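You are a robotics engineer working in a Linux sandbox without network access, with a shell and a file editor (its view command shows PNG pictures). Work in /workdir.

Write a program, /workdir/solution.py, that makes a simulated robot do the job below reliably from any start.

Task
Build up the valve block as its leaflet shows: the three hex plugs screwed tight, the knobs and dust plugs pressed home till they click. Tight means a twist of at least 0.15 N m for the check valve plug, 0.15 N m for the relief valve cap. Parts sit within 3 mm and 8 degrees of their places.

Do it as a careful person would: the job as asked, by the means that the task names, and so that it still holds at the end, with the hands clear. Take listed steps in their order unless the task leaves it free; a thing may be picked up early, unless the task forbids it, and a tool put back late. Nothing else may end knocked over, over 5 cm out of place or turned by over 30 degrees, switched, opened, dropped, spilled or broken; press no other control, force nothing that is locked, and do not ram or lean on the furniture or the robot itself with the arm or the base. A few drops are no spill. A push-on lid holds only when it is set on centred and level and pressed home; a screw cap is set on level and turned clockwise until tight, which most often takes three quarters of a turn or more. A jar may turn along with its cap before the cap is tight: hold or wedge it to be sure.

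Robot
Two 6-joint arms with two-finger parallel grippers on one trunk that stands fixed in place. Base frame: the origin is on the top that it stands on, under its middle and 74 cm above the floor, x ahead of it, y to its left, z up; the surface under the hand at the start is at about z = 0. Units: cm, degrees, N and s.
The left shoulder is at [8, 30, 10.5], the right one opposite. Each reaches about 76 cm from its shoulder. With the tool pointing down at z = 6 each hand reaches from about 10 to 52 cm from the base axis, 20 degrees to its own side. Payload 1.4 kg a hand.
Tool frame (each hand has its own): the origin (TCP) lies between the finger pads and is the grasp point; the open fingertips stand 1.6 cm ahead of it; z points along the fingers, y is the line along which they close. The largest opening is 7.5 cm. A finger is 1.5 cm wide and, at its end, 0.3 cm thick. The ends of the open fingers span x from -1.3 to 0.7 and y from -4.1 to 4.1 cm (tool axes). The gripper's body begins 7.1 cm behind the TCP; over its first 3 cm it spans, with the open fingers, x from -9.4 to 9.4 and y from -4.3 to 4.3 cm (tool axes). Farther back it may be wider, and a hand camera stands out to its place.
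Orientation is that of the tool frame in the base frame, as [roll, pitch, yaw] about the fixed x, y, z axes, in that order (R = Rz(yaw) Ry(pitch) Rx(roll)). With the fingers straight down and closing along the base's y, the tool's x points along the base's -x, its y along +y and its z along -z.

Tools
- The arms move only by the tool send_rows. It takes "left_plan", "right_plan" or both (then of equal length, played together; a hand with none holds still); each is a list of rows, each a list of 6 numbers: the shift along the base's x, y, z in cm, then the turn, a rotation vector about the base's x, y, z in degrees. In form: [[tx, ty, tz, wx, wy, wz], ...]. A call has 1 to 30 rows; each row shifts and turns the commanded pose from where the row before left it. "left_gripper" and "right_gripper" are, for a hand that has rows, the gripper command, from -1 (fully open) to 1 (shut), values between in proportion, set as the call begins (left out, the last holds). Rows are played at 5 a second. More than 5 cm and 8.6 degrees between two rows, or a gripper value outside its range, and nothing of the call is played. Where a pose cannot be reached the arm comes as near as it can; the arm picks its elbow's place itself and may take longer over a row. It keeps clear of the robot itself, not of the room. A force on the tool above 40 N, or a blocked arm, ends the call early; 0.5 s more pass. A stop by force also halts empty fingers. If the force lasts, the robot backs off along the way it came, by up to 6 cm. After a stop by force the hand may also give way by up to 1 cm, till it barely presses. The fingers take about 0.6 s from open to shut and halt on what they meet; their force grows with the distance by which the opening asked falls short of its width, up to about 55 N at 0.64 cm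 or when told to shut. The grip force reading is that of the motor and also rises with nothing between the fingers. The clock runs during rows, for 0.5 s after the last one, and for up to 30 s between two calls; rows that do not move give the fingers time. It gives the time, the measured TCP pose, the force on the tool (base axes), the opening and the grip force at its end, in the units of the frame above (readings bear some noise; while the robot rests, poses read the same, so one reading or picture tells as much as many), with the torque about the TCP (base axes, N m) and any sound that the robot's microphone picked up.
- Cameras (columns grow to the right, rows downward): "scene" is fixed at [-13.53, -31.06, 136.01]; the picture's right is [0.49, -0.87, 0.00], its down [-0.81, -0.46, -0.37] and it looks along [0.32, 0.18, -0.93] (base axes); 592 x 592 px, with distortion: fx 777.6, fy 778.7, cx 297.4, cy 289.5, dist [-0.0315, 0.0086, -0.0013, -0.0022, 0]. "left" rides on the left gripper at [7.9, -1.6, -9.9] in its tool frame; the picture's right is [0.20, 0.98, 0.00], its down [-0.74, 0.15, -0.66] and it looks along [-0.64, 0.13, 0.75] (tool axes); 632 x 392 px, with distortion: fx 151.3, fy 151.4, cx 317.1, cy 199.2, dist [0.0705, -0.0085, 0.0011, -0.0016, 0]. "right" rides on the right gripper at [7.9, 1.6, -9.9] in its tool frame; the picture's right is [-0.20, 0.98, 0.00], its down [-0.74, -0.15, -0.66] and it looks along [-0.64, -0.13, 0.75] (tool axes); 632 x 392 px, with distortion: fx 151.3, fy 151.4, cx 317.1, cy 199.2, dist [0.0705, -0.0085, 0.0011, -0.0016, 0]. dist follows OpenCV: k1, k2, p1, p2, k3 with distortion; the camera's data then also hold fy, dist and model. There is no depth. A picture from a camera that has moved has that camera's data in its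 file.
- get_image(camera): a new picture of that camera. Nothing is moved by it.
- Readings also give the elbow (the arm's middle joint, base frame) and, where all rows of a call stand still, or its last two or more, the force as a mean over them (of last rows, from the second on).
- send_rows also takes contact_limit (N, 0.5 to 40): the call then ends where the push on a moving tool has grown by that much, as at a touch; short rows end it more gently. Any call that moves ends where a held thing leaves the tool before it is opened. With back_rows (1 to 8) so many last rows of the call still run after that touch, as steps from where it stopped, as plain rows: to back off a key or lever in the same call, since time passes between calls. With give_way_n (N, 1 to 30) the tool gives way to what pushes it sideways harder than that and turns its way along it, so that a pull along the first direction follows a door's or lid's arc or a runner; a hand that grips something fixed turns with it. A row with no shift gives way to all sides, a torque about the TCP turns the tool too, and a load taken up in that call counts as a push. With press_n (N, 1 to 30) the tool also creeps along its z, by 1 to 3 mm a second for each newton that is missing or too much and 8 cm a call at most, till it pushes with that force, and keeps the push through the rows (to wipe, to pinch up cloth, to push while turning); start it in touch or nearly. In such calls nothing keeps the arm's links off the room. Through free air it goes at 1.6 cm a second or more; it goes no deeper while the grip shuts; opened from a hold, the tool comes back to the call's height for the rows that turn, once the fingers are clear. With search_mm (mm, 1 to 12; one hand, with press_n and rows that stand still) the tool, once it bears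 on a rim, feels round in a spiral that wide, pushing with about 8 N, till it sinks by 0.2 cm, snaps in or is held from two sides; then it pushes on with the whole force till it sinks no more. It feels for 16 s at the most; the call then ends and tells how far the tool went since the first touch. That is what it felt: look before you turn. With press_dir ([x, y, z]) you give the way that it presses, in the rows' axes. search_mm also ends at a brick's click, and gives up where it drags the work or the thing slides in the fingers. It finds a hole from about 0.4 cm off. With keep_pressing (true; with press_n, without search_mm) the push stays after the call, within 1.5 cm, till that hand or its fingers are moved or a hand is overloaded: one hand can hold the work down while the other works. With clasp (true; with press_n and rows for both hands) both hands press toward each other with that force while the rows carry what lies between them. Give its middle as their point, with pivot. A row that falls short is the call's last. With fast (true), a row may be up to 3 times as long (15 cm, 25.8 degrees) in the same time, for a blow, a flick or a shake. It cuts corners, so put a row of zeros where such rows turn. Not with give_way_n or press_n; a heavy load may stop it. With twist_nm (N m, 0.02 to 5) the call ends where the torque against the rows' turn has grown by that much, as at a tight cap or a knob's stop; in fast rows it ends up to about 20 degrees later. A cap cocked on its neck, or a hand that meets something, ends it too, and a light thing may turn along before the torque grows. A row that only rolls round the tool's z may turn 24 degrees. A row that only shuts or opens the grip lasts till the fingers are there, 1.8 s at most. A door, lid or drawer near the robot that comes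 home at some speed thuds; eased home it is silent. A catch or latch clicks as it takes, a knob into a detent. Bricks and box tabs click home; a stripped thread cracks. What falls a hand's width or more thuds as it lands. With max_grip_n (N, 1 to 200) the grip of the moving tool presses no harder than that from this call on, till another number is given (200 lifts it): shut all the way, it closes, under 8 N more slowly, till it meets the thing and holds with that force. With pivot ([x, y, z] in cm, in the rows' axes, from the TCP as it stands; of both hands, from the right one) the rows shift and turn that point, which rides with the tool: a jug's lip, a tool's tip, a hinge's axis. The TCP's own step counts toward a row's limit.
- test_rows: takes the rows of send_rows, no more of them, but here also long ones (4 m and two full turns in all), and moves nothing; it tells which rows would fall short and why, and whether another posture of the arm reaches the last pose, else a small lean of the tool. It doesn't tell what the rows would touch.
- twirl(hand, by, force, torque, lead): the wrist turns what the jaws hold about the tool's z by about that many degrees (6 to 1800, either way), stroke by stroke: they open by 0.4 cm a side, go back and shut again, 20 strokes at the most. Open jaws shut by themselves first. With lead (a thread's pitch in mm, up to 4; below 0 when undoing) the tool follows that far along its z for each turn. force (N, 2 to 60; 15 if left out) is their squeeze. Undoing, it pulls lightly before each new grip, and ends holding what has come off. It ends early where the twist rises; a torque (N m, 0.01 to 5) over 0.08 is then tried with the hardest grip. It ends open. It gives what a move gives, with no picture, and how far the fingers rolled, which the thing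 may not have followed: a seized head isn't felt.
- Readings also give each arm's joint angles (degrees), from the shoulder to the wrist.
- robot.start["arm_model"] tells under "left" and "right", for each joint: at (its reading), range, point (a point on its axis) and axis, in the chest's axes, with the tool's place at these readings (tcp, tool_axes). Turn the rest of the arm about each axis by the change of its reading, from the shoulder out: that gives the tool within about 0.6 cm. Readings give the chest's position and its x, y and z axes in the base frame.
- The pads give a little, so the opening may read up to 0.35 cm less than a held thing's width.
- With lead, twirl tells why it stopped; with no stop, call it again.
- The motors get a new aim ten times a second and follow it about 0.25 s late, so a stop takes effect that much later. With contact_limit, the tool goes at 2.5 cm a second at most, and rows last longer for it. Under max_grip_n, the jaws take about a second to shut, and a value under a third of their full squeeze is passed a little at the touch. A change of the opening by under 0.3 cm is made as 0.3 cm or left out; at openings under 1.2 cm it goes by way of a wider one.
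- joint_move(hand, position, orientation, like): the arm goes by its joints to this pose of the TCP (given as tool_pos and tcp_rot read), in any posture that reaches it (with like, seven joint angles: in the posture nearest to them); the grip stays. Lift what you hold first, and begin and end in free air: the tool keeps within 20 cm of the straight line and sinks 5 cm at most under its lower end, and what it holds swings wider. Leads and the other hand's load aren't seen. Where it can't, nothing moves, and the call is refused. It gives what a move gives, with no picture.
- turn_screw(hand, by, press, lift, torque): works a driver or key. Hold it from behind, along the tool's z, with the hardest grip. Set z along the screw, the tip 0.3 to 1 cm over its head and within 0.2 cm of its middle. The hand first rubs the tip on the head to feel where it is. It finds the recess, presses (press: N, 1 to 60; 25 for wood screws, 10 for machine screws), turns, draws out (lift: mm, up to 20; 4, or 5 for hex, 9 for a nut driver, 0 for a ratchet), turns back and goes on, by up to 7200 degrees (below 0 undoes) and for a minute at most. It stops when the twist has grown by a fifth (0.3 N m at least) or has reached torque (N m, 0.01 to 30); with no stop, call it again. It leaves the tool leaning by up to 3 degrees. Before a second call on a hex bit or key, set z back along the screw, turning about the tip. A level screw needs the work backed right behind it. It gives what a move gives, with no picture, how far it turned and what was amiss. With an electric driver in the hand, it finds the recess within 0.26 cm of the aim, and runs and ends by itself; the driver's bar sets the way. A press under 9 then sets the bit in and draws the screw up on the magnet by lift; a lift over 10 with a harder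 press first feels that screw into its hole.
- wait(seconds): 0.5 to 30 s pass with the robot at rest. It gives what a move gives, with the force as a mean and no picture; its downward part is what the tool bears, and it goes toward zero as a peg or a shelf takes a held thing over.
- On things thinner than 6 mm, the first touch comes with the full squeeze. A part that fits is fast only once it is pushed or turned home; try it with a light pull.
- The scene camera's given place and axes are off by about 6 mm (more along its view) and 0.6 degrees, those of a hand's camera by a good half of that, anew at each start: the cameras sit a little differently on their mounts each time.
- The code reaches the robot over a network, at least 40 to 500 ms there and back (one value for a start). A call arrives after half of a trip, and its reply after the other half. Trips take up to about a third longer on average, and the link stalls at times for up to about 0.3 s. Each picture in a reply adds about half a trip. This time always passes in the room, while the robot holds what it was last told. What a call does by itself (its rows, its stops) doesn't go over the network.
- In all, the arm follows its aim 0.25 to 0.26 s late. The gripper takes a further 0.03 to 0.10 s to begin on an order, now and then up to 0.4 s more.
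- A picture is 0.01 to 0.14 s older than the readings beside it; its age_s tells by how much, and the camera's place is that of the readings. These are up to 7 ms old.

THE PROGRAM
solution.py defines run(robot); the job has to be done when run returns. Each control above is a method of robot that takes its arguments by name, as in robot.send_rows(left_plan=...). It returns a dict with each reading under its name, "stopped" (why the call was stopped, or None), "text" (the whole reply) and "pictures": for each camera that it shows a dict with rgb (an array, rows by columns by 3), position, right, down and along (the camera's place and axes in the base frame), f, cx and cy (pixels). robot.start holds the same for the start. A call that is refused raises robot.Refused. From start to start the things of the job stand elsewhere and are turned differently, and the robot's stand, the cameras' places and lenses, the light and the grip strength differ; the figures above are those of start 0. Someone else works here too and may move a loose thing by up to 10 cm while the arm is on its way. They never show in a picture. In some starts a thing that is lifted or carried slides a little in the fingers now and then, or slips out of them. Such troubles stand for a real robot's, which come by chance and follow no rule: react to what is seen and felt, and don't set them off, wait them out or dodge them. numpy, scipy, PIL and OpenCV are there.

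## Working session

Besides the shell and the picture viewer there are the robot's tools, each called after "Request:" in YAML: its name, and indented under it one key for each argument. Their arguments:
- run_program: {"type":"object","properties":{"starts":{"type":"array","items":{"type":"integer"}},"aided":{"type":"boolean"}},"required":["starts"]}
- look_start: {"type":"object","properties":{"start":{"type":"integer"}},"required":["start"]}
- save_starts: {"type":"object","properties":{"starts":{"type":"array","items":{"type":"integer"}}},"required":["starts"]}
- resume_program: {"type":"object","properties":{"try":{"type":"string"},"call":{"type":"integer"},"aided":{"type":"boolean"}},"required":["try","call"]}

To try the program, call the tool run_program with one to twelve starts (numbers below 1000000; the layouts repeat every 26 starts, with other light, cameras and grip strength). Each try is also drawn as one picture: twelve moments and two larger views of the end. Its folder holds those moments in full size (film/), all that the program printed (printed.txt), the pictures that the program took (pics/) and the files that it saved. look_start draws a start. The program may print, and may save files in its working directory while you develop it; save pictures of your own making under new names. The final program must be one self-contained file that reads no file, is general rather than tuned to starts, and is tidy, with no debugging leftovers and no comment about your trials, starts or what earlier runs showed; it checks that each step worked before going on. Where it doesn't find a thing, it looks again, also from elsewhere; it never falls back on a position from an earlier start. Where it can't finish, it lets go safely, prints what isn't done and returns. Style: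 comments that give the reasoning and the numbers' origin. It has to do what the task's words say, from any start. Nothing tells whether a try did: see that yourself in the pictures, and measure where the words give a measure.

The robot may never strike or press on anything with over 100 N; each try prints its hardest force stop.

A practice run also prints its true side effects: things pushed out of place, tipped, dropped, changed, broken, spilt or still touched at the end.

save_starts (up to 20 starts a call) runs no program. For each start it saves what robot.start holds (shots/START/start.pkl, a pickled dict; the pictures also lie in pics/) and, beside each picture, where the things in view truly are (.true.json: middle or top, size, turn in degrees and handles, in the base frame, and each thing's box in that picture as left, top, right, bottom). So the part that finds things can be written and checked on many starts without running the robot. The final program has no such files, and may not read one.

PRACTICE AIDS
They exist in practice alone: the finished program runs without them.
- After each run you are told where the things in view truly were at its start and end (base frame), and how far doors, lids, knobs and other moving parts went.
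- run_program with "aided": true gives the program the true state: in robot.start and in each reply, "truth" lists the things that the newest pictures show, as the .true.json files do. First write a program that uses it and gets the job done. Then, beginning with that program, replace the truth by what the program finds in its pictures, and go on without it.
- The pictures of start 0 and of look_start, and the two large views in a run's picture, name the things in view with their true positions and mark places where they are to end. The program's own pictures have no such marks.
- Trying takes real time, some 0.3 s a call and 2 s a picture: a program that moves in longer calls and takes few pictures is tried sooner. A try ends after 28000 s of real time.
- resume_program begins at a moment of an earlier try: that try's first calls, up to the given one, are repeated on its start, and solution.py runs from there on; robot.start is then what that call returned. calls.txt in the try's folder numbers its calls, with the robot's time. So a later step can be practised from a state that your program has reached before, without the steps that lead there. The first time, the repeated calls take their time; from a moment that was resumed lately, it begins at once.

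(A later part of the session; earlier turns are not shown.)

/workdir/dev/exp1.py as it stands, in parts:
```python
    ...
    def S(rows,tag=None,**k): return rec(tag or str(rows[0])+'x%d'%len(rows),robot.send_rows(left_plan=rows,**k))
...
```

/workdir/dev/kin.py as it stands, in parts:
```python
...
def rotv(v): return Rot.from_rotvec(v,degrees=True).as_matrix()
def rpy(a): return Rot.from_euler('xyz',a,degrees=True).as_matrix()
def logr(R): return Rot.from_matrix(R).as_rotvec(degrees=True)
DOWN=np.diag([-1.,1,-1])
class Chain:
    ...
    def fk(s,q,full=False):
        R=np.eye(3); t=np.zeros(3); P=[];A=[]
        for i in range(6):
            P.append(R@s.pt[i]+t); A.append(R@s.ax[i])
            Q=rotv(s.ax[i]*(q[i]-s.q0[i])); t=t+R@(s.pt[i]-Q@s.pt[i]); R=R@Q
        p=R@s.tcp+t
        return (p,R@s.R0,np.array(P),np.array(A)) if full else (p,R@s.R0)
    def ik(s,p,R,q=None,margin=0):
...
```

```bash
cd /workdir
cat > dev/mini.py <<'E'
import pickle
class A:
    def __init__(s,robot,hand,log):
        s.r=robot;s.h=hand;s.log=log;s.c=Chain(robot.start,hand)
        s.p=np.array(robot.start[hand+'_tool_pos']);s.R=rpy(robot.start[hand+'_tcp_rot']);s.last=robot.start
    def go(s,p,R,hold=2,step=4,**k):
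        p=np.array(p,float)
        q,e=s.c.ik(p,R,np.array(s.last[s.h+'_joint angles'])[s.c.keep])
        if e>0.05: print('unreach',s.h,p,e); return None
        w=logr(R@s.R.T); n=int(max(1,np.ceil(np.linalg.norm(p-s.p)/step),np.ceil(np.linalg.norm(w)/8)))
        rows=[list(map(float,np.r_[(p-s.p)/n,w/n]))]*n+[[0]*6]*hold
        s.p=p;s.R=R
        return s.send(rows,**k)
    def send(s,rows,grip=None,**k):
        k[s.h+'_plan']=rows
        if grip is not None: k[s.h+'_gripper']=grip
        r=s.r.send_rows(**k); s.last=r
        s.log.append(('move',s.h,s.p.copy(),s.R.copy(),r))
        if r['stopped'] or 'reach' in r['text']: print(s.h,r['stopped'],[l for l in r['text'].split('\n') if 'reach' in l])
        return r
    def pic(s,tag='',cam=None):
        r=s.r.get_image(camera=cam or s.h)
        s.log.append(('pic',cam or s.h,tag,s.last,r)); return r
def down(yaw,pitch=0,roll=0): return rotv([0,0,yaw])@rotv([0,pitch,0])@rotv([roll,0,0])@DOWN
E
cat > dev/exp2.py <<'E'
def run(robot):
    log=[]; rng=np.random.default_rng(1)
    L=A(robot,'left',log);Rr=A(robot,'right',log)
    for a,sg in ((L,1),(Rr,-1)):
        a.go([33,sg*20,13],down(-sg*20))
        n=0
        while n<14:
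            p=[rng.uniform(24,36),sg*rng.uniform(-3,12),rng.uniform(9.5,13.5)]
            R=down(-sg*rng.uniform(-20,100),rng.uniform(-12,8),rng.uniform(-6,6))
            if a.c.ik(np.array(p),R,margin=2)[1]>0.05: continue
            a.go(p,R,hold=6,grip=[-1,0.3,1][n%3]); a.pic('block'); n+=1
        a.go([33,sg*20,13],down(-sg*20))
        a.go([33,sg*29,13],down(0))
    pickle.dump(log,open('log.pkl','wb'))
E
cat dev/kin.py dev/mini.py dev/exp2.py > solution.py
```

```text
(no output)
```

Request:
run_program:
  starts: [0,7]
  aided: true

```text
start 0: the program ran to its end; ended at 112 s after 62 calls; force stops 0; side effects: none; picture: runs/006_start0/film.png
truly, at the start (base frame, cm): steel ball middle [47.6, 26.6, 1.0], turned 126.0 degrees; check spring middle [39.7, 36.6, 1.0], turned -165.0 degrees; check valve o-ring middle [22.3, 32.2, 2.9], turned -90.0 degrees; return spring middle [32.5, 8.5, 1.1], turned 88.0 degrees; valve spool middle [39.7, 26.0, 4.5], turned -90.0 degrees; steel ball middle [33.1, -23.4, 2.8], turned 1.0 degrees; check spring middle [18.4, 4.3, 1.0], turned 58.0 degrees; check valve o-ring middle [22.3, -32.6, 2.9], turned -90.0 degrees; return spring middle [32.0, -41.7, 1.1], turned 22.0 degrees; valve spool middle [39.7, -26.4, 4.5], turned -90.0 degrees; relief poppet middle [26.7, 19.3, 2.7], turned -86.0 degrees; relief spring middle [18.0, 34.5, 1.4], turned -23.0 degrees; relief valve o-ring middle [33.9, -32.6, 2.9], turned -90.0 degrees; check valve plug middle [20.4, 25.1, 3.2], turned -30.0 degrees; spool knob middle [37.7, 14.0, 1.3], turned -94.0 degrees; dust plug middle [30.5, 36.5, 1.2], turned -164.0 degrees
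truly, at the end (base frame, cm): steel ball middle [47.6, 26.6, 1.0], turned 126.0 degrees; check spring middle [39.7, 36.6, 1.0], turned -165.0 degrees; check valve o-ring middle [22.3, 32.2, 2.9], turned -90.0 degrees; return spring middle [32.5, 8.5, 1.1], turned 88.0 degrees; valve spool middle [39.7, 26.0, 4.5], turned -90.0 degrees; steel ball middle [33.1, -23.4, 2.8], turned 1.0 degrees; check spring middle [18.4, 4.3, 1.0], turned 58.0 degrees; check valve o-ring middle [22.3, -32.6, 2.9], turned -90.0 degrees; return spring middle [32.0, -41.7, 1.1], turned 22.0 degrees; valve spool middle [39.7, -26.4, 4.5], turned -90.0 degrees; relief poppet middle [26.7, 19.3, 2.7], turned -86.0 degrees; relief spring middle [18.0, 34.5, 1.4], turned -23.0 degrees; relief valve o-ring middle [33.9, -32.6, 2.9], turned -90.0 degrees; check valve plug middle [20.4, 25.1, 3.2], turned -30.0 degrees; spool knob middle [37.7, 14.0, 1.3], turned -94.0 degrees; dust plug middle [30.5, 36.5, 1.2], turned -164.0 degrees

start 7: the program ran to its end; ended at 119 s after 62 calls; force stops 0; side effects: none; picture: runs/006_start7/film.png
truly, at the start (base frame, cm): steel ball middle [43.7, 37.2, 1.0], turned -122.0 degrees; check spring middle [38.6, 39.1, 2.8], turned -60.0 degrees; check valve o-ring middle [22.3, 37.2, 2.9], turned -90.0 degrees; return spring middle [29.0, 20.8, 1.1], turned 96.0 degrees; valve spool middle [39.7, 31.0, 4.5], turned -90.0 degrees; steel ball middle [17.3, 3.5, 1.0], turned -5.0 degrees; check spring middle [16.5, -6.1, 1.0], turned 67.0 degrees; check valve o-ring middle [22.3, -27.6, 2.9], turned -90.0 degrees; return spring middle [38.9, -3.4, 1.1], turned 109.0 degrees; valve spool middle [39.7, -21.4, 4.5], turned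 -90.0 degrees; relief poppet middle [31.3, 41.8, 0.9], turned -176.0 degrees; relief spring middle [21.9, 19.3, 1.4], turned -138.0 degrees; relief valve o-ring middle [33.9, -27.6, 2.9], turned -90.0 degrees; check valve plug middle [16.6, 31.9, 1.4], turned 6.0 degrees; spool knob middle [33.4, 32.8, 3.1], turned -169.0 degrees; dust plug middle [36.0, 6.2, 1.2], turned 48.0 degrees
truly, at the end (base frame, cm): steel ball middle [43.7, 37.2, 1.0], turned -122.0 degrees; check spring middle [38.6, 39.1, 2.8], turned -60.0 degrees; check valve o-ring middle [22.3, 37.2, 2.9], turned -90.0 degrees; return spring middle [29.0, 20.8, 1.1], turned 96.0 degrees; valve spool middle [39.7, 31.0, 4.5], turned -90.0 degrees; steel ball middle [17.3, 3.5, 1.0], turned -5.0 degrees; check spring middle [16.5, -6.1, 1.0], turned 67.0 degrees; check valve o-ring middle [22.3, -27.6, 2.9], turned -90.0 degrees; return spring middle [38.9, -3.4, 1.1], turned 109.0 degrees; valve spool middle [39.7, -21.4, 4.5], turned -90.0 degrees; relief poppet middle [31.3, 41.8, 0.9], turned -176.0 degrees; relief spring middle [21.9, 19.3, 1.4], turned -138.0 degrees; relief valve o-ring middle [33.9, -27.6, 2.9], turned -90.0 degrees; check valve plug middle [16.6, 31.9, 1.4], turned 6.0 degrees; spool knob middle [33.4, 32.8, 3.1], turned -169.0 degrees; dust plug middle [36.0, 6.2, 1.2], turned 48.0 degrees
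```

```bash
cd /workdir && cat > dev/util.py <<'E'
import cv2,numpy as np,pickle
def mont(ims,cols,path,scale=1,labels=None):
    out=[]
    for i,im in enumerate(ims):
        im=np.ascontiguousarray(im[:,:,::-1]) if im.ndim==3 else cv2.cvtColor(im,cv2.COLOR_GRAY2BGR)
        if scale!=1: im=cv2.resize(im,None,fx=scale,fy=scale,interpolation=cv2.INTER_CUBIC if scale>1 else cv2.INTER_AREA)
        if labels is not None: cv2.putText(im,str(labels[i]),(3,13),0,0.45,(0,255,255),1)
        out.append(im)
    H=max(o.shape[0] for o in out);W=max(o.shape[1] for o in out)
    out=[cv2.copyMakeBorder(o,0,H-o.shape[0],0,W-o.shape[1],0) for o in out]
    while len(out)%cols: out.append(out[0]*0)
    cv2.imwrite(path,np.vstack([np.hstack(out[i:i+cols]) for i in range(0,len(out),cols)]))
def pics(run):
    L=pickle.load(open(f'/workdir/runs/{run}/log.pkl','rb'))
    return [(e[1],e[2],e[3],e[4]['pictures'][e[1]],e[4].get('truth')) for e in L if e[0]=='pic']
E
cd dev && python3 -c "
from util import *
P=pics('006_start0')
mont([p[3]['rgb'][:300] for p in P[0:6]+P[14:20]],3,'../v/a.png',labels=list(range(6))+list(range(14,20)))
"
```

```text
(no output)
```

View /workdir/v/a.png

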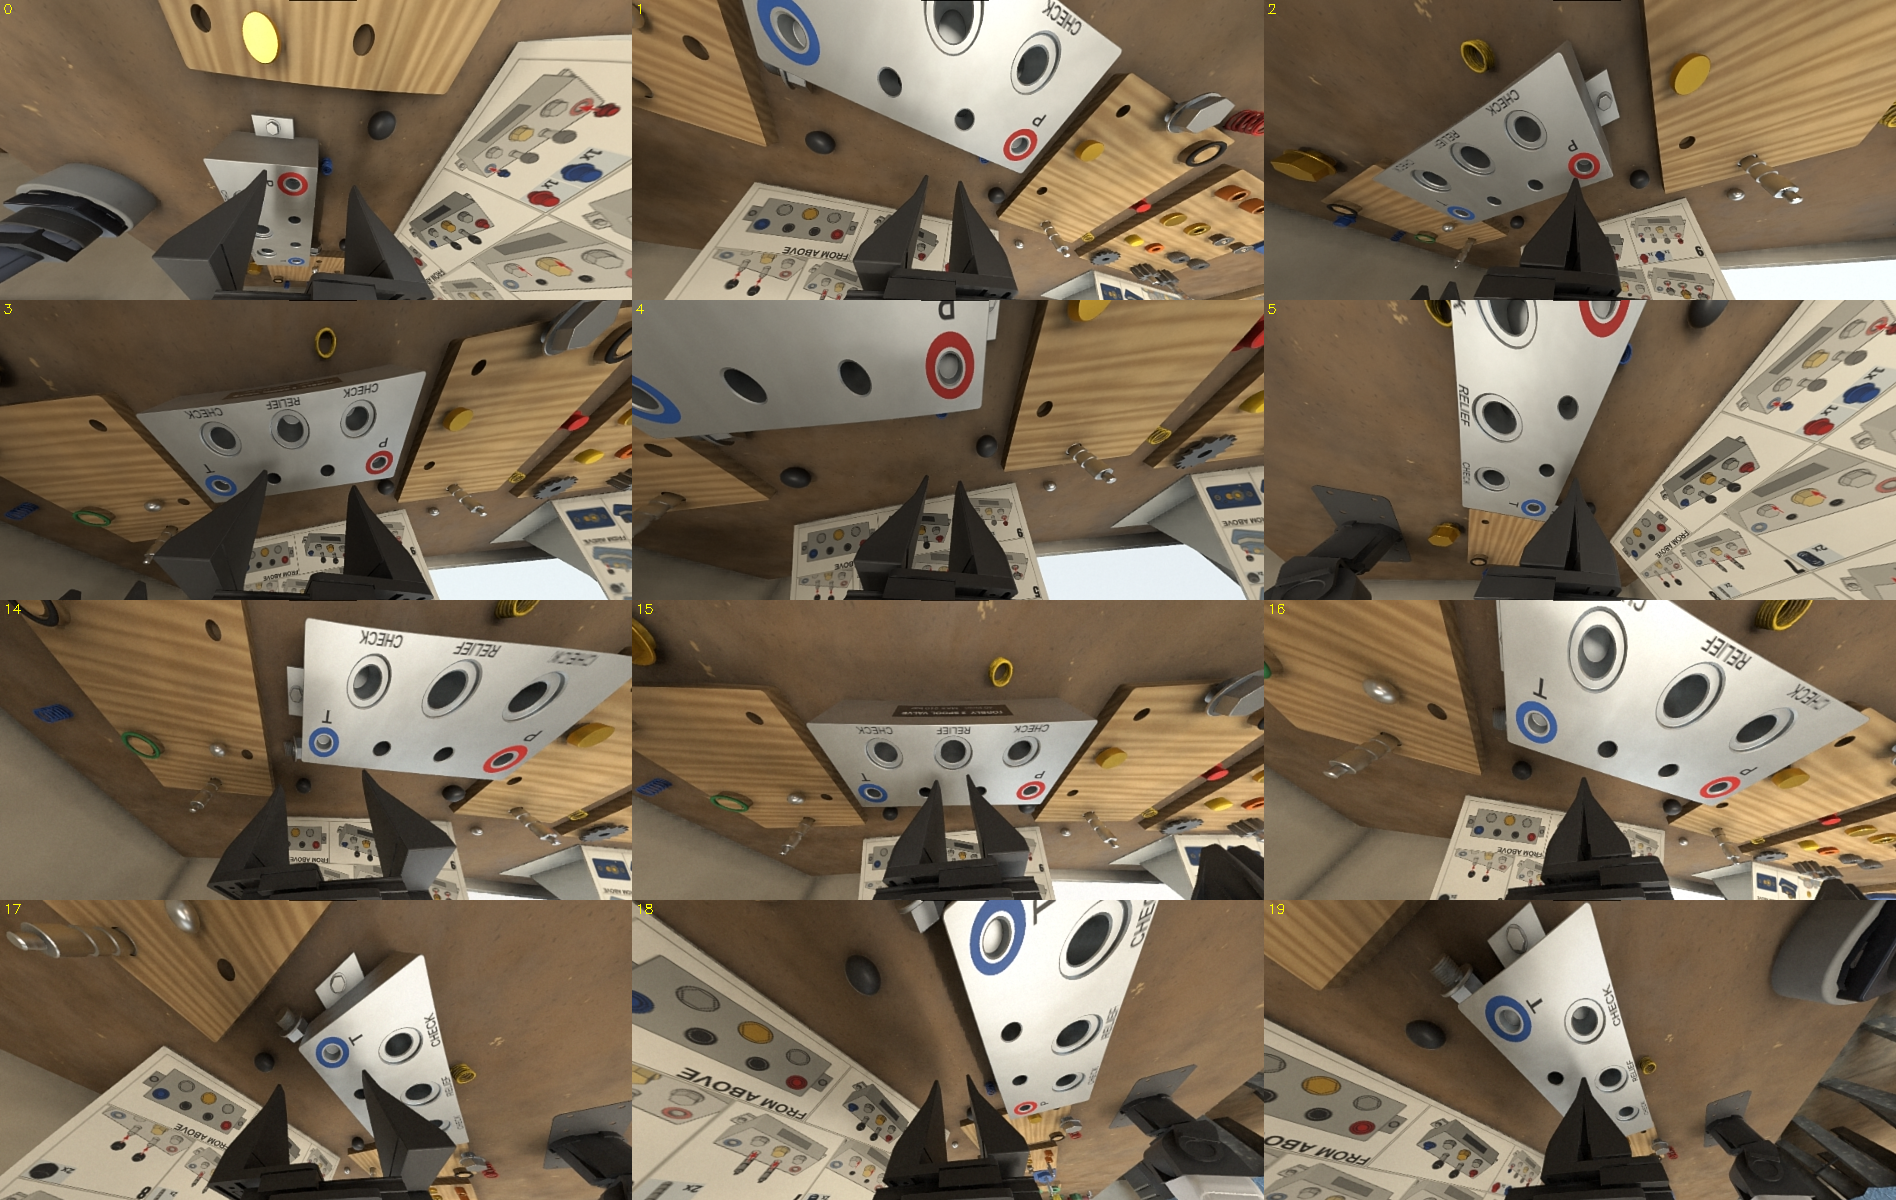

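```bash
cd /workdir/dev && cat > cam.py <<'E'
import numpy as np,cv2
class View:
    def __init__(s,p):
        s.rgb=p['rgb']; s.c=np.array(p['position'],float)
        M=np.array([p['right'],p['down'],p['along']],float).T
        u,_,vt=np.linalg.svd(M); s.R=u@vt
        s.K=np.array([[p['f'],0,p['cx']],[0,p.get('fy',p['f']),p['cy']],[0,0,1.]]); s.d=np.array(p.get('dist',np.zeros(5)),float)
    def proj(s,X):
        X=np.asarray(X,float); q=(X-s.c)@s.R; z=np.maximum(q[...,2],1e-3); x=q[...,0]/z; y=q[...,1]/z
        k1,k2,p1,p2,k3=s.d; r2=x*x+y*y; rc=np.minimum(r2,6.5); g=1+rc*(k1+rc*(k2+rc*k3))
        return np.stack([s.K[0,0]*(x*g+2*p1*x*y+p2*(r2+2*x*x))+s.K[0,2], s.K[1,1]*(y*g+p1*(r2+2*y*y)+2*p2*x*y)+s.K[1,2]],-1)
    def ray(s,uv):
        uv=np.asarray(uv,float); xd=(uv[...,0]-s.K[0,2])/s.K[0,0]; yd=(uv[...,1]-s.K[1,2])/s.K[1,1]; x,y=xd,yd
        k1,k2,p1,p2,k3=s.d
        for i in range(12):
            r2=x*x+y*y; rc=np.minimum(r2,6.5); g=1+rc*(k1+rc*(k2+rc*k3))
            x,y=(xd-2*p1*x*y-p2*(r2+2*x*x))/g,(yd-p1*(r2+2*y*y)-2*p2*x*y)/g
        d=np.stack([x,y,np.ones_like(x)],-1)@s.R.T
        return d/np.linalg.norm(d,axis=-1,keepdims=True)
    def hit(s,uv,z):
        d=s.ray(uv); return s.c+d*((z-s.c[2])/d[...,2])[...,None]
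    def ortho(s,o,ex,ey,nx,ny):
        g=o+np.arange(nx)[None,:,None]*ex+np.arange(ny)[:,None,None]*ey
        uv=s.proj(g).astype(np.float32)
        return cv2.remap(s.rgb,uv[...,0],uv[...,1],cv2.INTER_CUBIC)
E
cat > m1.py <<'E'
from util import *; from cam import *
ims=[]
for s in range(26):
    v=View(pickle.load(open(f'../shots/{s}/start.pkl','rb'))['pictures']['scene'])
    hsv=cv2.cvtColor(v.rgb,cv2.COLOR_RGB2HSV).astype(int)
    out={}
    for nm,m in (('r',((hsv[...,0]<7)|(hsv[...,0]>170))&(hsv[...,1]>110)),('b',(abs(hsv[...,0]-108)<12)&(hsv[...,1]>80))):
        n,lab,st,ce=cv2.connectedComponentsWithStats(m.astype(np.uint8))
        c=[]
        for i in range(1,n):
            if st[i,4]<20: continue
            X=v.hit(ce[i],6.)
            u=np.round(ce[i]).astype(int)
            if 20<X[0]<40 and lab[u[1],u[0]]!=i: c.append((X,ce[i]))
        out[nm]=c
    best=None
    for a,ua in out['r']:
        for b,ub in out['b']:
            if abs(np.linalg.norm(a-b)-19)<2: best=(a,b,ua,ub)
    if best:
        a,b,ua,ub=best
        print(s,np.round((a+b)/2,1),np.round(np.degrees(np.arctan2(-(a-b)[0],(a-b)[1])),1),[round(float(np.linalg.norm(v.hit(ua,z)-v.hit(ub,z))),2) for z in (5,6,7)],round(v.c[2]))
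        ey=(a-b)/np.linalg.norm(a-b); ex=np.array([ey[1],-ey[0],0])
        if s in(1,5,7,23): ims.append(v.ortho((a+b)/2+ex*4+ey*15,-ey*.04,-ex*.04,750,350))
    else: print(s,'-')
mont(ims,2,'../v/a.png')
E
python3 m1.py
```

```text
0 [28.1 -0.7  6. ] -0.2 [19.08, 18.93, 18.79] 136
1 [29.6  4.6  6. ] -0.2 [19.2, 19.01, 18.82] 106
2 [28.1 -6.3  6. ] -0.0 [19.33, 19.1, 18.87] 89
3 [28.4 -1.6  6. ] 1.4 [18.8, 18.6, 18.41] 101
4 [ 28.6 -31.9   6. ] -0.2 [19.21, 19.07, 18.94] 144
5 [29.7  0.5  6. ] -0.2 [19.59, 19.38, 19.17] 100
6 [28.6 -1.2  6. ] 0.0 [19.45, 19.25, 19.05] 101
7 [28.3  4.8  6. ] 0.1 [19.39, 19.19, 19.0] 103
8 [ 29.4 -10.8   6. ] 0.1 [19.4, 19.21, 19.01] 103
9 [ 27.3 -10.6   6. ] -0.3 [19.14, 19.0, 18.85] 135
10 [ 28.1 -11.4   6. ] -0.9 [19.56, 19.37, 19.17] 104
11 [ 28.6 -10.6   6. ] 0.2 [18.33, 18.19, 18.05] 137
12 [29.4 -9.8  6. ] 0.2 [19.32, 19.11, 18.89] 95
13 [ 29.3 -20.8   6. ] 0.3 [19.63, 19.37, 19.11] 82
14 [30.6  0.6  6. ] -1.0 [19.39, 19.2, 19.01] 107
15 [27.7 -9.7  6. ] 0.3 [19.14, 18.95, 18.76] 106
16 [29.1  0.8  6. ] -0.0 [19.37, 19.18, 18.99] 107
17 [28.7 -1.1  6. ] 0.4 [20.08, 19.5, 18.93] 40
18 [30. -1.  6.] 0.4 [19.43, 19.25, 19.08] 116
19 [28.8 -0.7  6. ] -0.5 [19.38, 19.16, 18.93] 93
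20 [ 29.1 -10.4   6. ] -0.3 [19.11, 18.97, 18.83] 140
21 -
22 [29.2 -8.5  6. ] 0.0 [19.08, 18.9, 18.71] 110
23 [29.   0.2  6. ] -0.1 [19.28, 19.08, 18.88] 103
24 [26.  -4.9  6. ] 0.0 [18.64, 18.45, 18.26] 104
25 [28.2 -0.1  6. ] 0.1 [19.26, 19.06, 18.85] 100
```

View /workdir/v/a.png

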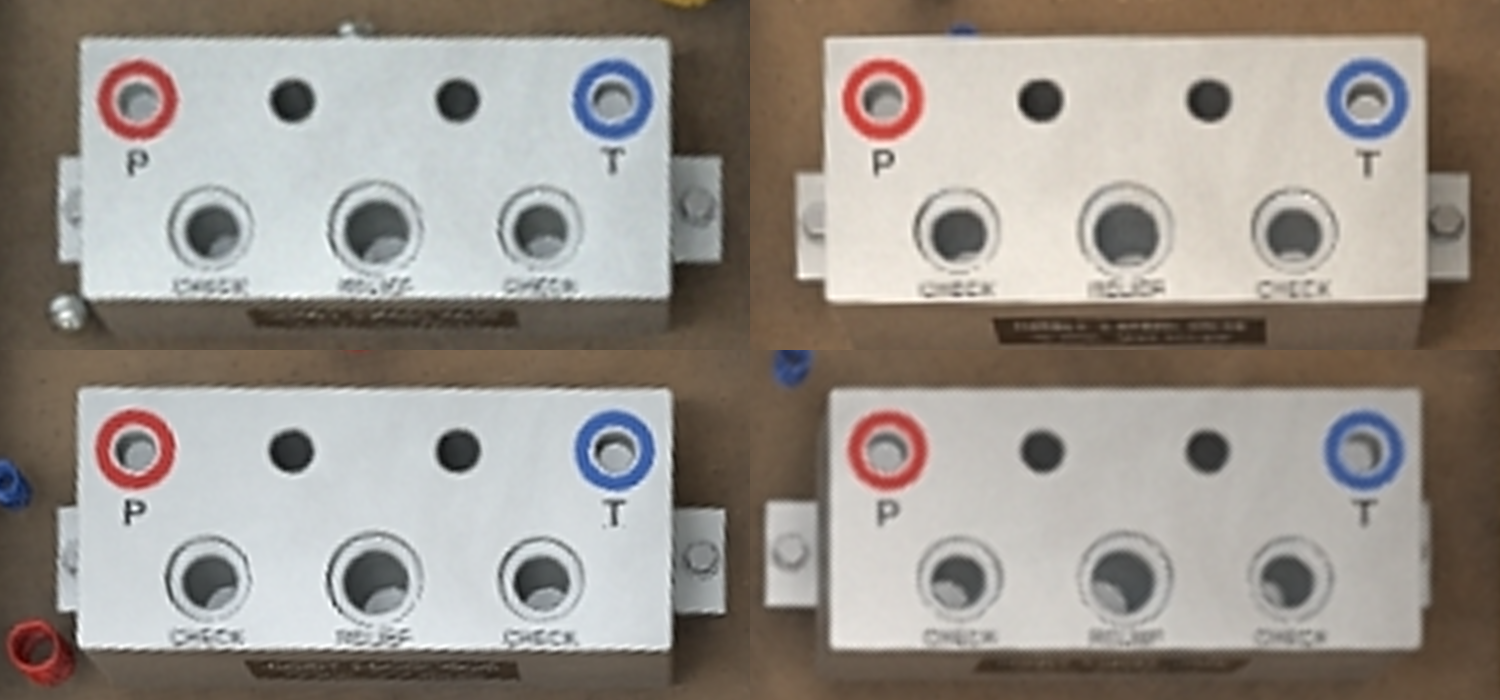

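```bash
cd /workdir/dev && cat > b1.py <<'E'
from util import *; from cam import *; from kin import *
from scipy.optimize import least_squares
from scipy.ndimage import map_coordinates
import copy
G=dict(hx=5.2,hy=11.75,px=2.7,py=9.5,ro=1.6,ri=1.0,sx=2.7,sy=3.3,sr=0.87)
def chans(rgb):
    f=rgb.astype(np.float32); l=f.mean(-1)
    return dict(l=np.log(l+15), r=(f[...,0]-f[...,1])/(l+20), b=(f[...,2]-f[...,0])/(l+20), g=-(f[...,0]-f[...,2])/(l+20)*1.5+np.log(l+15))
def contour(G):
    P=[];N=[];C=[];T=[]
    def circ(x,y,r,ch,sg,tag,n=24):
        a=np.arange(n)*2*np.pi/n; u=np.c_[np.cos(a),np.sin(a),0*a]
        P.append([x,y,0]+r*u);N.append(u*sg);C.extend([ch]*n);T.extend([tag]*n)
    for sg,ch in((1,'r'),(-1,'b')):
        circ(G['px'],sg*G['py'],G['ro'],ch,1,'ro');circ(G['px'],sg*G['py'],G['ri'],ch,-1,'ri')
        circ(G['sx'],sg*G['sy'],G['sr'],'l',-1,'s',16)
        t=np.linspace(-1,1,40)*.96;P.append(np.c_[t*0+sg*G['hx'],t*G['hy'],0*t]);N.append(np.tile([sg,0,0],(40,1)));C.extend('g'*40);T.extend(['hx']*40)
        t=np.linspace(-1,1,20)*.92;P.append(np.c_[t*G['hx'],t*0+sg*G['hy'],0*t]);N.append(np.tile([0,sg,0],(20,1)));C.extend('g'*20);T.extend(['hy']*20)
    return np.vstack(P),np.vstack(N).astype(float),np.array(C),np.array(T)
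def moved(v,x,piv):
    w=copy.copy(v); Q=rotv(x[3:]); w.R=Q@v.R; w.c=piv+Q@(v.c-piv)+x[:3]; return w
def measure(v,ch,P,N,C,rng):
    uv=v.proj(P); tg=v.proj(P+np.cross([0,0,1],N)*.02)-uv; n=np.c_[tg[:,1],-tg[:,0]]; n/=np.linalg.norm(n,axis=1)[:,None]+1e-9
    n*=np.sign(((v.proj(P+N*.02)-uv)*n).sum(1))[:,None]
    t=np.arange(-rng-1,rng+1.01,.25); S=uv[:,None]+n[:,None]*t[None,:,None]; pr=np.zeros(S.shape[:2])
    for c in set(C): pr[C==c]=map_coordinates(ch[c],[S[C==c,:,1],S[C==c,:,0]],order=1,mode='nearest')
    g=pr[:,:-6]-pr[:,6:]; tt=t[3:-3]; k=np.clip((g*np.exp(-.5*(tt/(rng*1.2))**2)).argmax(1),1,len(tt)-2); i=np.arange(len(P))
    a,b,c=g[i,k-1],g[i,k],g[i,k+1]; off=tt[k]+.25*np.clip(.5*(a-c)/np.minimum(a-2*b+c,-1e-6),-1,1)
    H,W=v.rgb.shape[:2]
    ok=(b>.08)&(uv[:,0]>4)&(uv[:,0]<W-5)&(uv[:,1]>5)&(uv[:,1]<H-5)&(((P-v.c)@v.R)[:,2]>2)
    dark=map_coordinates(ch['l'],[S[:,:,1],S[:,:,0]],order=1,mode='nearest').max(1)<np.log(75); 
    return uv+n*off[:,None],n,ok&~dark
def fit(v,B,rngs=(8,5,3,2,1.5)):
    ch=chans(v.rgb); P,N,C,T=contour(G); P=P+B
    for r in rngs:
        m,n,ok=measure(v,ch,P,N,C,r)
        f=lambda x:np.r_[((moved(v,x,B).proj(P[ok])-m[ok])*n[ok]).sum(1),x*.05]
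        o=least_squares(f,np.zeros(6),loss='cauchy',f_scale=r/5); v=moved(v,o.x,B)
    res=o.fun[:-6]
    return v,(m,n,ok),res
def coarse(v,B):
    P,N,C,T=contour(G);P=P+B; ch=chans(cv2.GaussianBlur(v.rgb,(0,0),1.5)); best=[]
    H,W=v.rgb.shape[:2]
    for a in np.arange(-8,8.1,1.):
      for b in np.arange(-8,8.1,1.):
        w=moved(v,np.r_[0,0,0,v.R@[a,b,0]],v.c); i=w.proj(P-N*.3);o=w.proj(P+N*.3); sc=0
        ok=(i[:,0]>0)&(i[:,0]<W)&(i[:,1]>0)&(i[:,1]<H)
        for c in set(C):
            k=(C==c)&ok; sc+=np.clip(map_coordinates(ch[c],i[k].T[::-1],order=1,mode='nearest')-map_coordinates(ch[c],o[k].T[::-1],order=1,mode='nearest'),-.5,.5).sum()
        best.append((sc,w))
    return max(best,key=lambda t:t[0])[1]
if __name__=='__main__':
    out=[]
    for run,B in(('006_start0',np.array([25.8,-1,6.8])),('006_start7',np.array([25.8,4.5,6.8]))):
        ims=[]
        for h,tag,r,p,tr in pics(run):
            v0=View(p); v=coarse(v0,B); v,me,res=fit(v,B,(10,8,6,5,3,2,1.5))
            out.append((run,h,r,v0,v,B,me,res))
            print(h[0],np.round(v.c-v0.c,2),np.round(logr(v.R@v0.R.T),1),(abs(res)<.6).sum(),len(res),round(np.median(abs(res)),2))
    pickle.dump(out,open('b1.pkl','wb'))
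    mont([o[4].ortho(o[5]+[6,12.5,0],np.array([0,-.03,0]),np.array([-.03,0,0]),833,400) for o in [out[i] for i in (1,3,4,14,16,5)]],2,'../v/a.png')
E
python3 b1.py
```

```text
l [ 1.39 -1.36  0.05] [ 0.4 -1.1 -4.5] 184 228 0.2
l [-0.6   0.21 -0.15] [ 0.6 -0.6 -5. ] 156 194 0.26
l [0.76 0.   0.04] [ 1.4 -1.  -4.4] 204 246 0.19
l [ 0.27  0.37 -0.14] [ 0.8 -0.6 -4.7] 220 237 0.19
l [0.04 0.21 0.22] [ 1.9 -0.9 -4.5] 107 152 0.27
l [ 1.43 -0.87  0.11] [ 1.2 -0.5 -4.5] 165 186 0.16
l [-0.53  0.4  -0.1 ] [ 0.6 -0.3 -5.1] 213 239 0.19
l [ 1.43 -0.88  0.27] [ 1.2 -1.  -4.3] 164 196 0.19
l [ 1.38 -1.46  0.16] [ 0.5 -1.6 -4.4] 135 159 0.16
l [ 0.23  0.22 -0.08] [ 0.5 -0.8 -5.1] 161 196 0.24
l [-0.78  0.43 -0.2 ] [ 1.2 -0.7 -4.8] 182 215 0.24
l [ 1.46  0.97 -0.59] [-6.5 -0.2 -3.6] 94 137 0.28
l [0.58 0.08 0.  ] [ 1.2 -0.6 -5.1] 167 208 0.27
l [-0.28  0.42 -0.1 ] [ 1.3  0.  -4.6] 110 143 0.23
r [-1.05  0.13  0.39] [-0.9 -2.2 -6.8] 216 243 0.25
r [-0.86  0.18  0.04] [-0.9 -2.1 -6.9] 196 227 0.19
r [-1.42  0.04  0.31] [-0.2 -2.1 -6.7] 188 229 0.25
r [-1.62 -0.57  0.5 ] [-0.4 -2.1 -7. ] 132 154 0.14
r [-1.78 -0.79  0.73] [-1.  -1.1 -6.7] 171 214 0.2
r [-3.25  1.03 -0.06] [-9.5 -8.7 -5.9] 80 123 0.26
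r [-0.96  0.26  0.53] [-1.5 -1.3 -6.7] 180 207 0.3
r [-0.86  0.19  0.28] [-1.2 -2.3 -7. ] 212 240 0.22
r [-1.16  0.09  0.14] [-1.4 -3.2 -6.8] 213 239 0.18
r [-2.09 -1.42  0.5 ] [ 2.1 -6.   5.8] 43 101 0.67
r [-1.25  0.01  0.35] [-0.7 -1.8 -6.6] 206 239 0.23
r [-0.97  0.2  -0.01] [-1.6 -2.9 -6.9] 214 242 0.21
r [ 5.82 -1.69 -0.29] [14.  20.3  1.5] 57 96 0.3
r [-1.37 -0.23  0.35] [-1.  -1.3 -7.1] 181 210 0.2
l [-1.26 -0.05  0.16] [-1.3 -0.5  1.3] 177 230 0.2
l [-0.65 -0.72  0.56] [-2.1 -0.6  1. ] 172 223 0.25
l [-1.2  -0.63  0.14] [-1.6 -0.8  1. ] 189 244 0.18
l [-0.94 -0.92  0.04] [-1.6 -0.4  1.3] 188 232 0.19
l [-1.06 -0.88  0.23] [-1.7 -1.   0.9] 136 189 0.32
l [-1.43 -0.4  -0.1 ] [-0.9 -0.6  1.3] 135 153 0.15
l [-0.67 -0.88  0.38] [-1.6 -0.1  0.9] 153 178 0.18
l [-1.24 -0.44  0.22] [-1.   0.2  1.3] 144 200 0.31
l [-1.33 -0.15  0.12] [-1.  -0.4  1.2] 125 172 0.18
l [-0.95 -0.82  0.39] [-1.7 -1.   0.9] 153 202 0.25
l [-0.59 -0.74  0.5 ] [-1.8 -0.3  1. ] 187 234 0.24
l [-1.15 -0.56  0.11] [-0.9  0.2  1.6] 129 179 0.23
l [-1.07 -0.76  0.29] [-1.6 -0.8  0.8] 150 200 0.28
l [-0.53 -0.71  0.48] [-2.  -0.2  1.2] 136 191 0.31
r [-1.37  0.17  1.26] [-1.1 -1.3 -2.2] 188 238 0.24
r [-1.37  0.15  0.87] [-0.9 -1.5 -2.1] 200 237 0.25
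r [-1.68 -0.06  1.08] [-0.8 -1.5 -2.1] 195 245 0.23
r [-1.24 -0.62  1.34] [-0.9 -1.4 -2.3] 120 143 0.12
r [-1.2  -0.92  1.32] [-1.1 -1.1 -2.1] 190 243 0.23
r [-1.05 -0.83  1.33] [-1.4 -1.6 -2.1] 112 140 0.13
r [-1.44  0.22  1.25] [-1.3 -1.3 -2. ] 189 243 0.25
r [-1.25  0.27  1.17] [-1.  -1.6 -2.4] 204 247 0.2
r [-1.31  0.07  1.06] [-0.9 -2.2 -2.3] 195 238 0.24
r [-1.15 -0.96  1.28] [-1.1 -1.  -2. ] 137 194 0.2
r [-1.49 -0.03  1.13] [-0.9 -1.4 -2. ] 195 237 0.18
r [-1.19  0.16  0.96] [-1.1 -1.9 -2.2] 201 239 0.28
r [-1.46 -0.6   1.76] [-1.4 -1.4 -2.3] 145 198 0.31
r [-1.35 -0.48  1.04] [-1.1 -1.4 -2.3] 154 203 0.22
```

View /workdir/v/a.png

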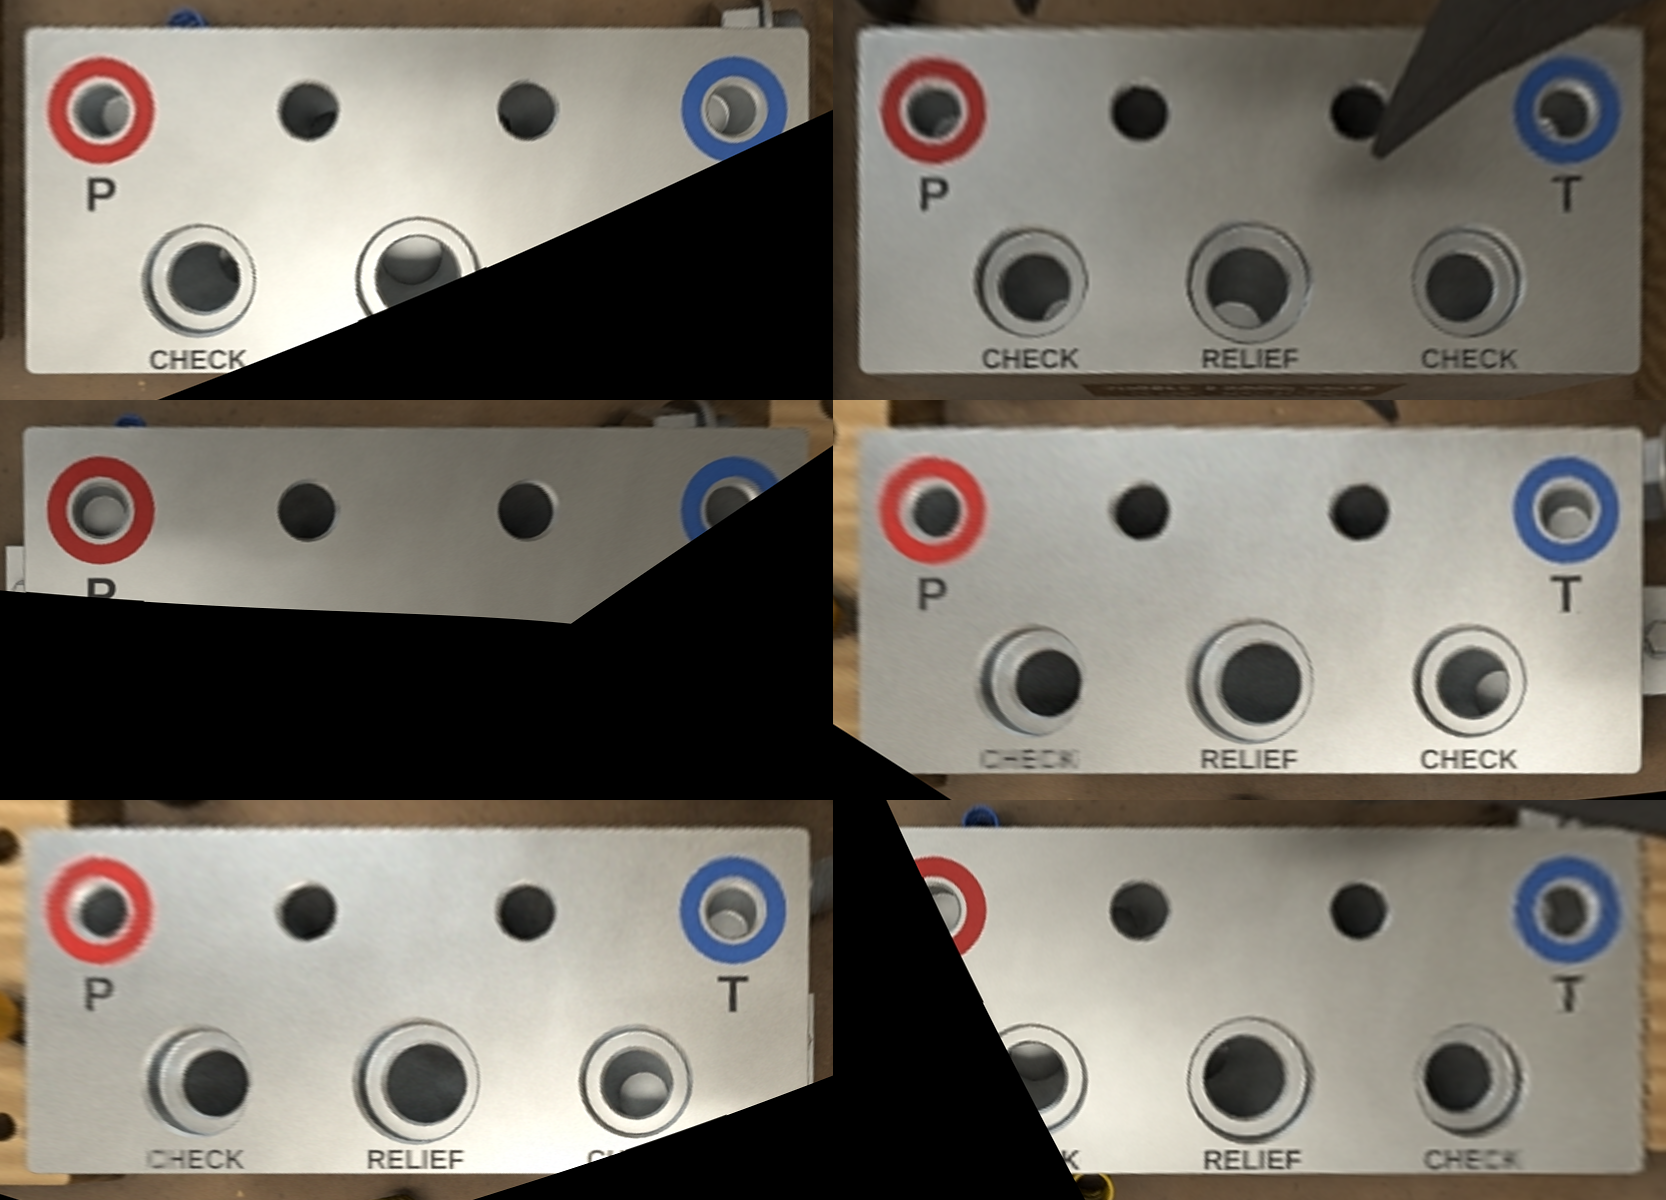

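```bash
cd /workdir/dev && cat > b2.py <<'E'
from b1 import *
import b1
out=pickle.load(open('b1.pkl','rb'))
out=[o for o in out if (abs(o[7])<.6).mean()>.72]
print(len(out))
# bundle on circles
circ={'ro':[2.7,9.5,1.6,0],'ri':[2.7,9.5,1.0,0],'s':[2.7,3.3,.87,-.05],'cb':[-2.4,6.6,1.05,-.45],'rb':[-2.4,0,1.25,-.45]}
vs=[o[4] for o in out]; Bs=[o[5] for o in out]; chs=[chans(v.rgb) for v in vs]
def model(c,hx,hy):
    P=[];N=[];C=[];T=[]
    a=np.arange(24)*2*np.pi/24; u=np.c_[np.cos(a),np.sin(a),0*a]
    for k,(x,y,r,z) in c.items():
        for sg in ((1,-1) if k!='rb' else (1,)):
            P.append([x,sg*y,z]+r*u);N.append(u*(1 if k=='ro' else -1));C+=[('r' if sg>0 else 'b') if k in('ro','ri') else 'l']*24;T+=[k+str(sg)]*24
    for sg in(1,-1):
        t=np.linspace(-1,1,40)*.96;P.append(np.c_[t*0+sg*hx,t*11.75,0*t]);N.append(np.tile([sg,0,0],(40,1)));C.extend('g'*40);T.extend(['hx%d'%sg]*40)
        t=np.linspace(-1,1,20)*.92;P.append(np.c_[t*5.2,t*0+sg*hy,0*t]);N.append(np.tile([0,sg,0],(20,1)));C.extend('g'*20);T.extend(['hy%d'%sg]*20)
    return np.vstack(P),np.vstack(N).astype(float),np.array(C),np.array(T)
def un(g): return model({'ro':[g[0],9.5,g[1],0],'ri':[g[0],9.5,g[2],0],'s':[g[3],g[4],g[5],g[6]],'cb':[g[7],g[8],g[9],g[10]],'rb':[g[11],0,g[12],g[13]]},g[14],g[15])
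g=np.array([2.7,1.6,1,2.7,3.3,.87,-.05,-2.4,6.6,1.05,-.45,-2.4,1.25,-.45,5.2,11.75])
for it,rg in enumerate((3,2,1.5,1.5)):
    P,N,C,T=un(g); M=[measure(v,ch,P+B,N,C,rg) for v,ch,B in zip(vs,chs,Bs)]
    def f(x):
        P=un(x[:16])[0]
        return np.concatenate([((moved(v,x[16+6*i:22+6*i],B).proj(P[ok]+B)-m[ok])*n[ok]).sum(1) for i,(v,B,(m,n,ok)) in enumerate(zip(vs,Bs,M))])
    from scipy.sparse import lil_matrix
    ns=np.cumsum([0]+[m[2].sum() for m in M]); S=lil_matrix((ns[-1],16+6*len(vs)),dtype=int); S[:,:16]=1
    for i in range(len(vs)): S[ns[i]:ns[i+1],16+6*i:22+6*i]=1
    o=least_squares(f,np.r_[g,np.zeros(6*len(vs))],jac_sparsity=S,loss='cauchy',f_scale=.3,max_nfev=15,x_scale='jac')
    g=o.x[:16]; vs=[moved(v,o.x[16+6*i:22+6*i],B) for i,(v,B) in enumerate(zip(vs,Bs))]
    print(np.round(g,3),np.median(abs(o.fun)))
TT=np.concatenate([T[m[2]] for m in M])
for t in sorted(set(T)): print(t,(TT==t).sum(),np.round(np.percentile(o.fun[TT==t],[16,50,84]),2),end='; ')
pickle.dump([(o[0],o[1],o[2],o[3],v,o[5]) for o,v in zip(out,vs)],open('b2.pkl','wb'))
E
python3 b2.py
cat > b3.py <<'E'
from b1 import *
D=pickle.load(open('b2.pkl','rb'))
for run in ('006_start0','006_start7'):
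  st=pickle.load(open('../shots/%s/start.pkl'%run.split('start')[1],'rb'))
  for h in('left','right'):
    c=Chain(st,h); d=[o for o in D if o[0]==run and o[1]==h]; B=d[0][5]
    cm=np.array([7.9,-1.6 if h=='left' else 1.6,-9.9]); 
    p0=View(st['pictures'][h]); Rt=rpy(st[h+'_tcp_rot']); Rm=Rt.T@p0.R; cm=Rt.T@(p0.c-st[h+'_tool_pos'])
    qs=[]
    for o in d:
        R=o[3].R@Rm.T; qs.append(c.ik(o[3].c-R@cm,R,np.array(o[2][h+'_joint angles'])[c.keep])[0])
    def f(x,pr):
        r=[]
        for o,q in zip(d,qs):
            p,R=c.fk(q+x[:6]); Q=rotv([0,0,x[15]])
            cc=p+R@(cm+x[6:9]); RR=R@rotv(x[9:12])@Rm
            r.append(np.r_[(Q@(o[4].c-B)+B+x[12:15]-cc)/.05,logr(Q@o[4].R@RR.T)/.2])
        return np.r_[np.concatenate(r),x/pr]
    pr=np.r_[[1,1,1,2,2,5],[.2]*3,[.3]*3,2,2,2,.01]
    o=least_squares(f,np.zeros(16),args=(pr,),loss='soft_l1')
    r=o.fun[:-16].reshape(-1,6)*np.r_[[.05]*3,[.2]*3]
    print(run,h,len(d),'dq',np.round(o.x[:6],2),'mount',np.round(o.x[6:12],2),'B',np.round(B+o.x[12:15],2),'res',np.round(r.std(0),2))
print(np.round(cm,2))
E
echo; python3 b3.py
```

```text
47
[ 2.7    1.551  1.032  2.699  3.297  0.806 -0.098 -2.404  6.588  1.031
 -0.514 -2.404  1.232 -0.512  5.193 11.779] 0.14783891069960806
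[ 2.702  1.551  1.032  2.702  3.299  0.806 -0.105 -2.402  6.594  1.033
 -0.516 -2.401  1.233 -0.517  5.19  11.785] 0.1476265763993287
[ 2.702  1.551  1.032  2.704  3.299  0.806 -0.108 -2.401  6.595  1.033
 -0.517 -2.4    1.234 -0.519  5.189 11.787] 0.1521376423559959
[ 2.702  1.55   1.032  2.704  3.299  0.806 -0.109 -2.4    6.595  1.033
 -0.518 -2.399  1.234 -0.519  5.189 11.787] 0.15239459571633218
cb-1 1005 [-0.23  0.03  0.52]; cb1 961 [-0.44 -0.13  0.27]; hx-1 1428 [-0.16 -0.01  0.11]; hx1 1689 [-0.19 -0.    0.16]; hy-1 780 [-0.2   0.01  0.24]; hy1 785 [-0.27 -0.03  0.24]; rb1 1028 [-0.3  -0.04  0.31]; ri-1 1004 [-0.23  0.    0.17]; ri1 975 [-0.18  0.03  0.2 ]; ro-1 1004 [-0.22  0.02  0.19]; ro1 973 [-0.17  0.05  0.21]; s-1 1000 [-0.31 -0.04  0.25]; s1 1028 [-0.36 -0.09  0.25]; 
006_start0 left 12 dq [ 0.05  0.13  0.25 -0.45  0.57 -4.82] mount [-0.15  0.52  0.25 -0.29  0.12 -0.07] B [26.03  0.13  6.37] res [0.06 0.05 0.05 0.11 0.11 0.24]
006_start0 right 11 dq [ 0.28 -0.02  0.45 -0.67  1.86  6.9 ] mount [ 0.17 -0.2  -0.55  0.23 -0.33  0.1 ] B [26.33  0.07  6.65] res [0.07 0.04 0.08 0.21 0.14 0.21]
006_start7 left 11 dq [-0.38 -0.1  -0.14 -1.   -0.91  0.84] mount [ 0.2  -0.38 -0.13  0.05  0.16  0.07] B [26.66  4.66  6.65] res [0.06 0.06 0.08 0.22 0.16 0.22]
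006_start7 right 13 dq [ 0.12  0.25  0.07 -0.41  1.59  2.27] mount [ 0.74  0.2  -1.35  0.1  -0.08 -0.05] B [26.34  4.76  6.67] res [0.07 0.05 0.09 0.15 0.13 0.19]
[ 7.58  1.63 -9.46]
```

```bash
cd /workdir
cd dev && cat > f1.py <<'E'
from util import *; from cam import *; from kin import *
ims=[];lab=[]
for s in range(26):
    st=pickle.load(open(f'../shots/{s}/start.pkl','rb')); o=[]
    for h in('left','right'):
        v=View(st['pictures'][h]); Rt=rpy(st[h+'_tcp_rot']); o+=[np.round(Rt.T@(v.c-st[h+'_tool_pos']),2),np.round(Rot.from_matrix(Rt.T@v.R).as_euler('xyz',degrees=True),1)]
        if s in(0,3,7,11): ims.append(v.rgb[150:392,190:470]);lab.append(f'{s}{h}')
    if s<12: print(s,*o)
mont(ims,4,'../v/a.png',1.7,lab)
E
python3 f1.py
```

```text
0 [ 7.98 -1.7  -9.93] [-41.   -0.   78.2] [ 7.88  1.74 -9.89] [-41.    0.  101.7]
1 [ 7.84 -1.63 -9.91] [-41.1  -0.   78.3] [ 7.93  1.57 -9.93] [-4.100e+01  1.000e-01  1.016e+02]
2 [ 7.95 -1.6  -9.92] [-41.    0.   78.3] [ 7.87  1.65 -9.88] [-41.    0.  101.7]
3 [ 7.91 -1.54 -9.92] [-41.   -0.   78.4] [ 7.87  1.57 -9.94] [-41.1   0.  101.8]
4 [ 7.84 -1.67 -9.93] [-41.    0.1  78.3] [ 7.97  1.65 -9.92] [-41.    0.  101.7]
5 [ 7.92 -1.57 -9.93] [-41.   -0.   78.2] [ 7.78  1.63 -9.91] [-41.    0.  101.7]
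6 [ 7.9  -1.57 -9.91] [-41.    0.1  78.3] [ 7.83  1.63 -9.93] [-41.   -0.  101.7]
7 [ 7.89 -1.72 -9.91] [-41.1  -0.   78.4] [ 7.58  1.63 -9.46] [-41.   -0.  101.8]
8 [ 7.93 -1.53 -9.91] [-41.    0.1  78.3] [ 7.81  1.58 -9.89] [-41.    0.  101.7]
9 [ 7.9  -1.52 -9.92] [-41.    0.   78.3] [ 7.87  1.54 -9.89] [-4.100e+01  1.000e-01  1.017e+02]
10 [ 7.96 -1.7  -9.9 ] [-41.2  -0.   78.4] [ 7.92  1.71 -9.96] [-41.1   0.  101.7]
11 [ 7.95 -1.68 -9.93] [-41.1  -0.   78.4] [ 7.9   1.71 -9.9 ] [-41.1  -0.  101.8]
```

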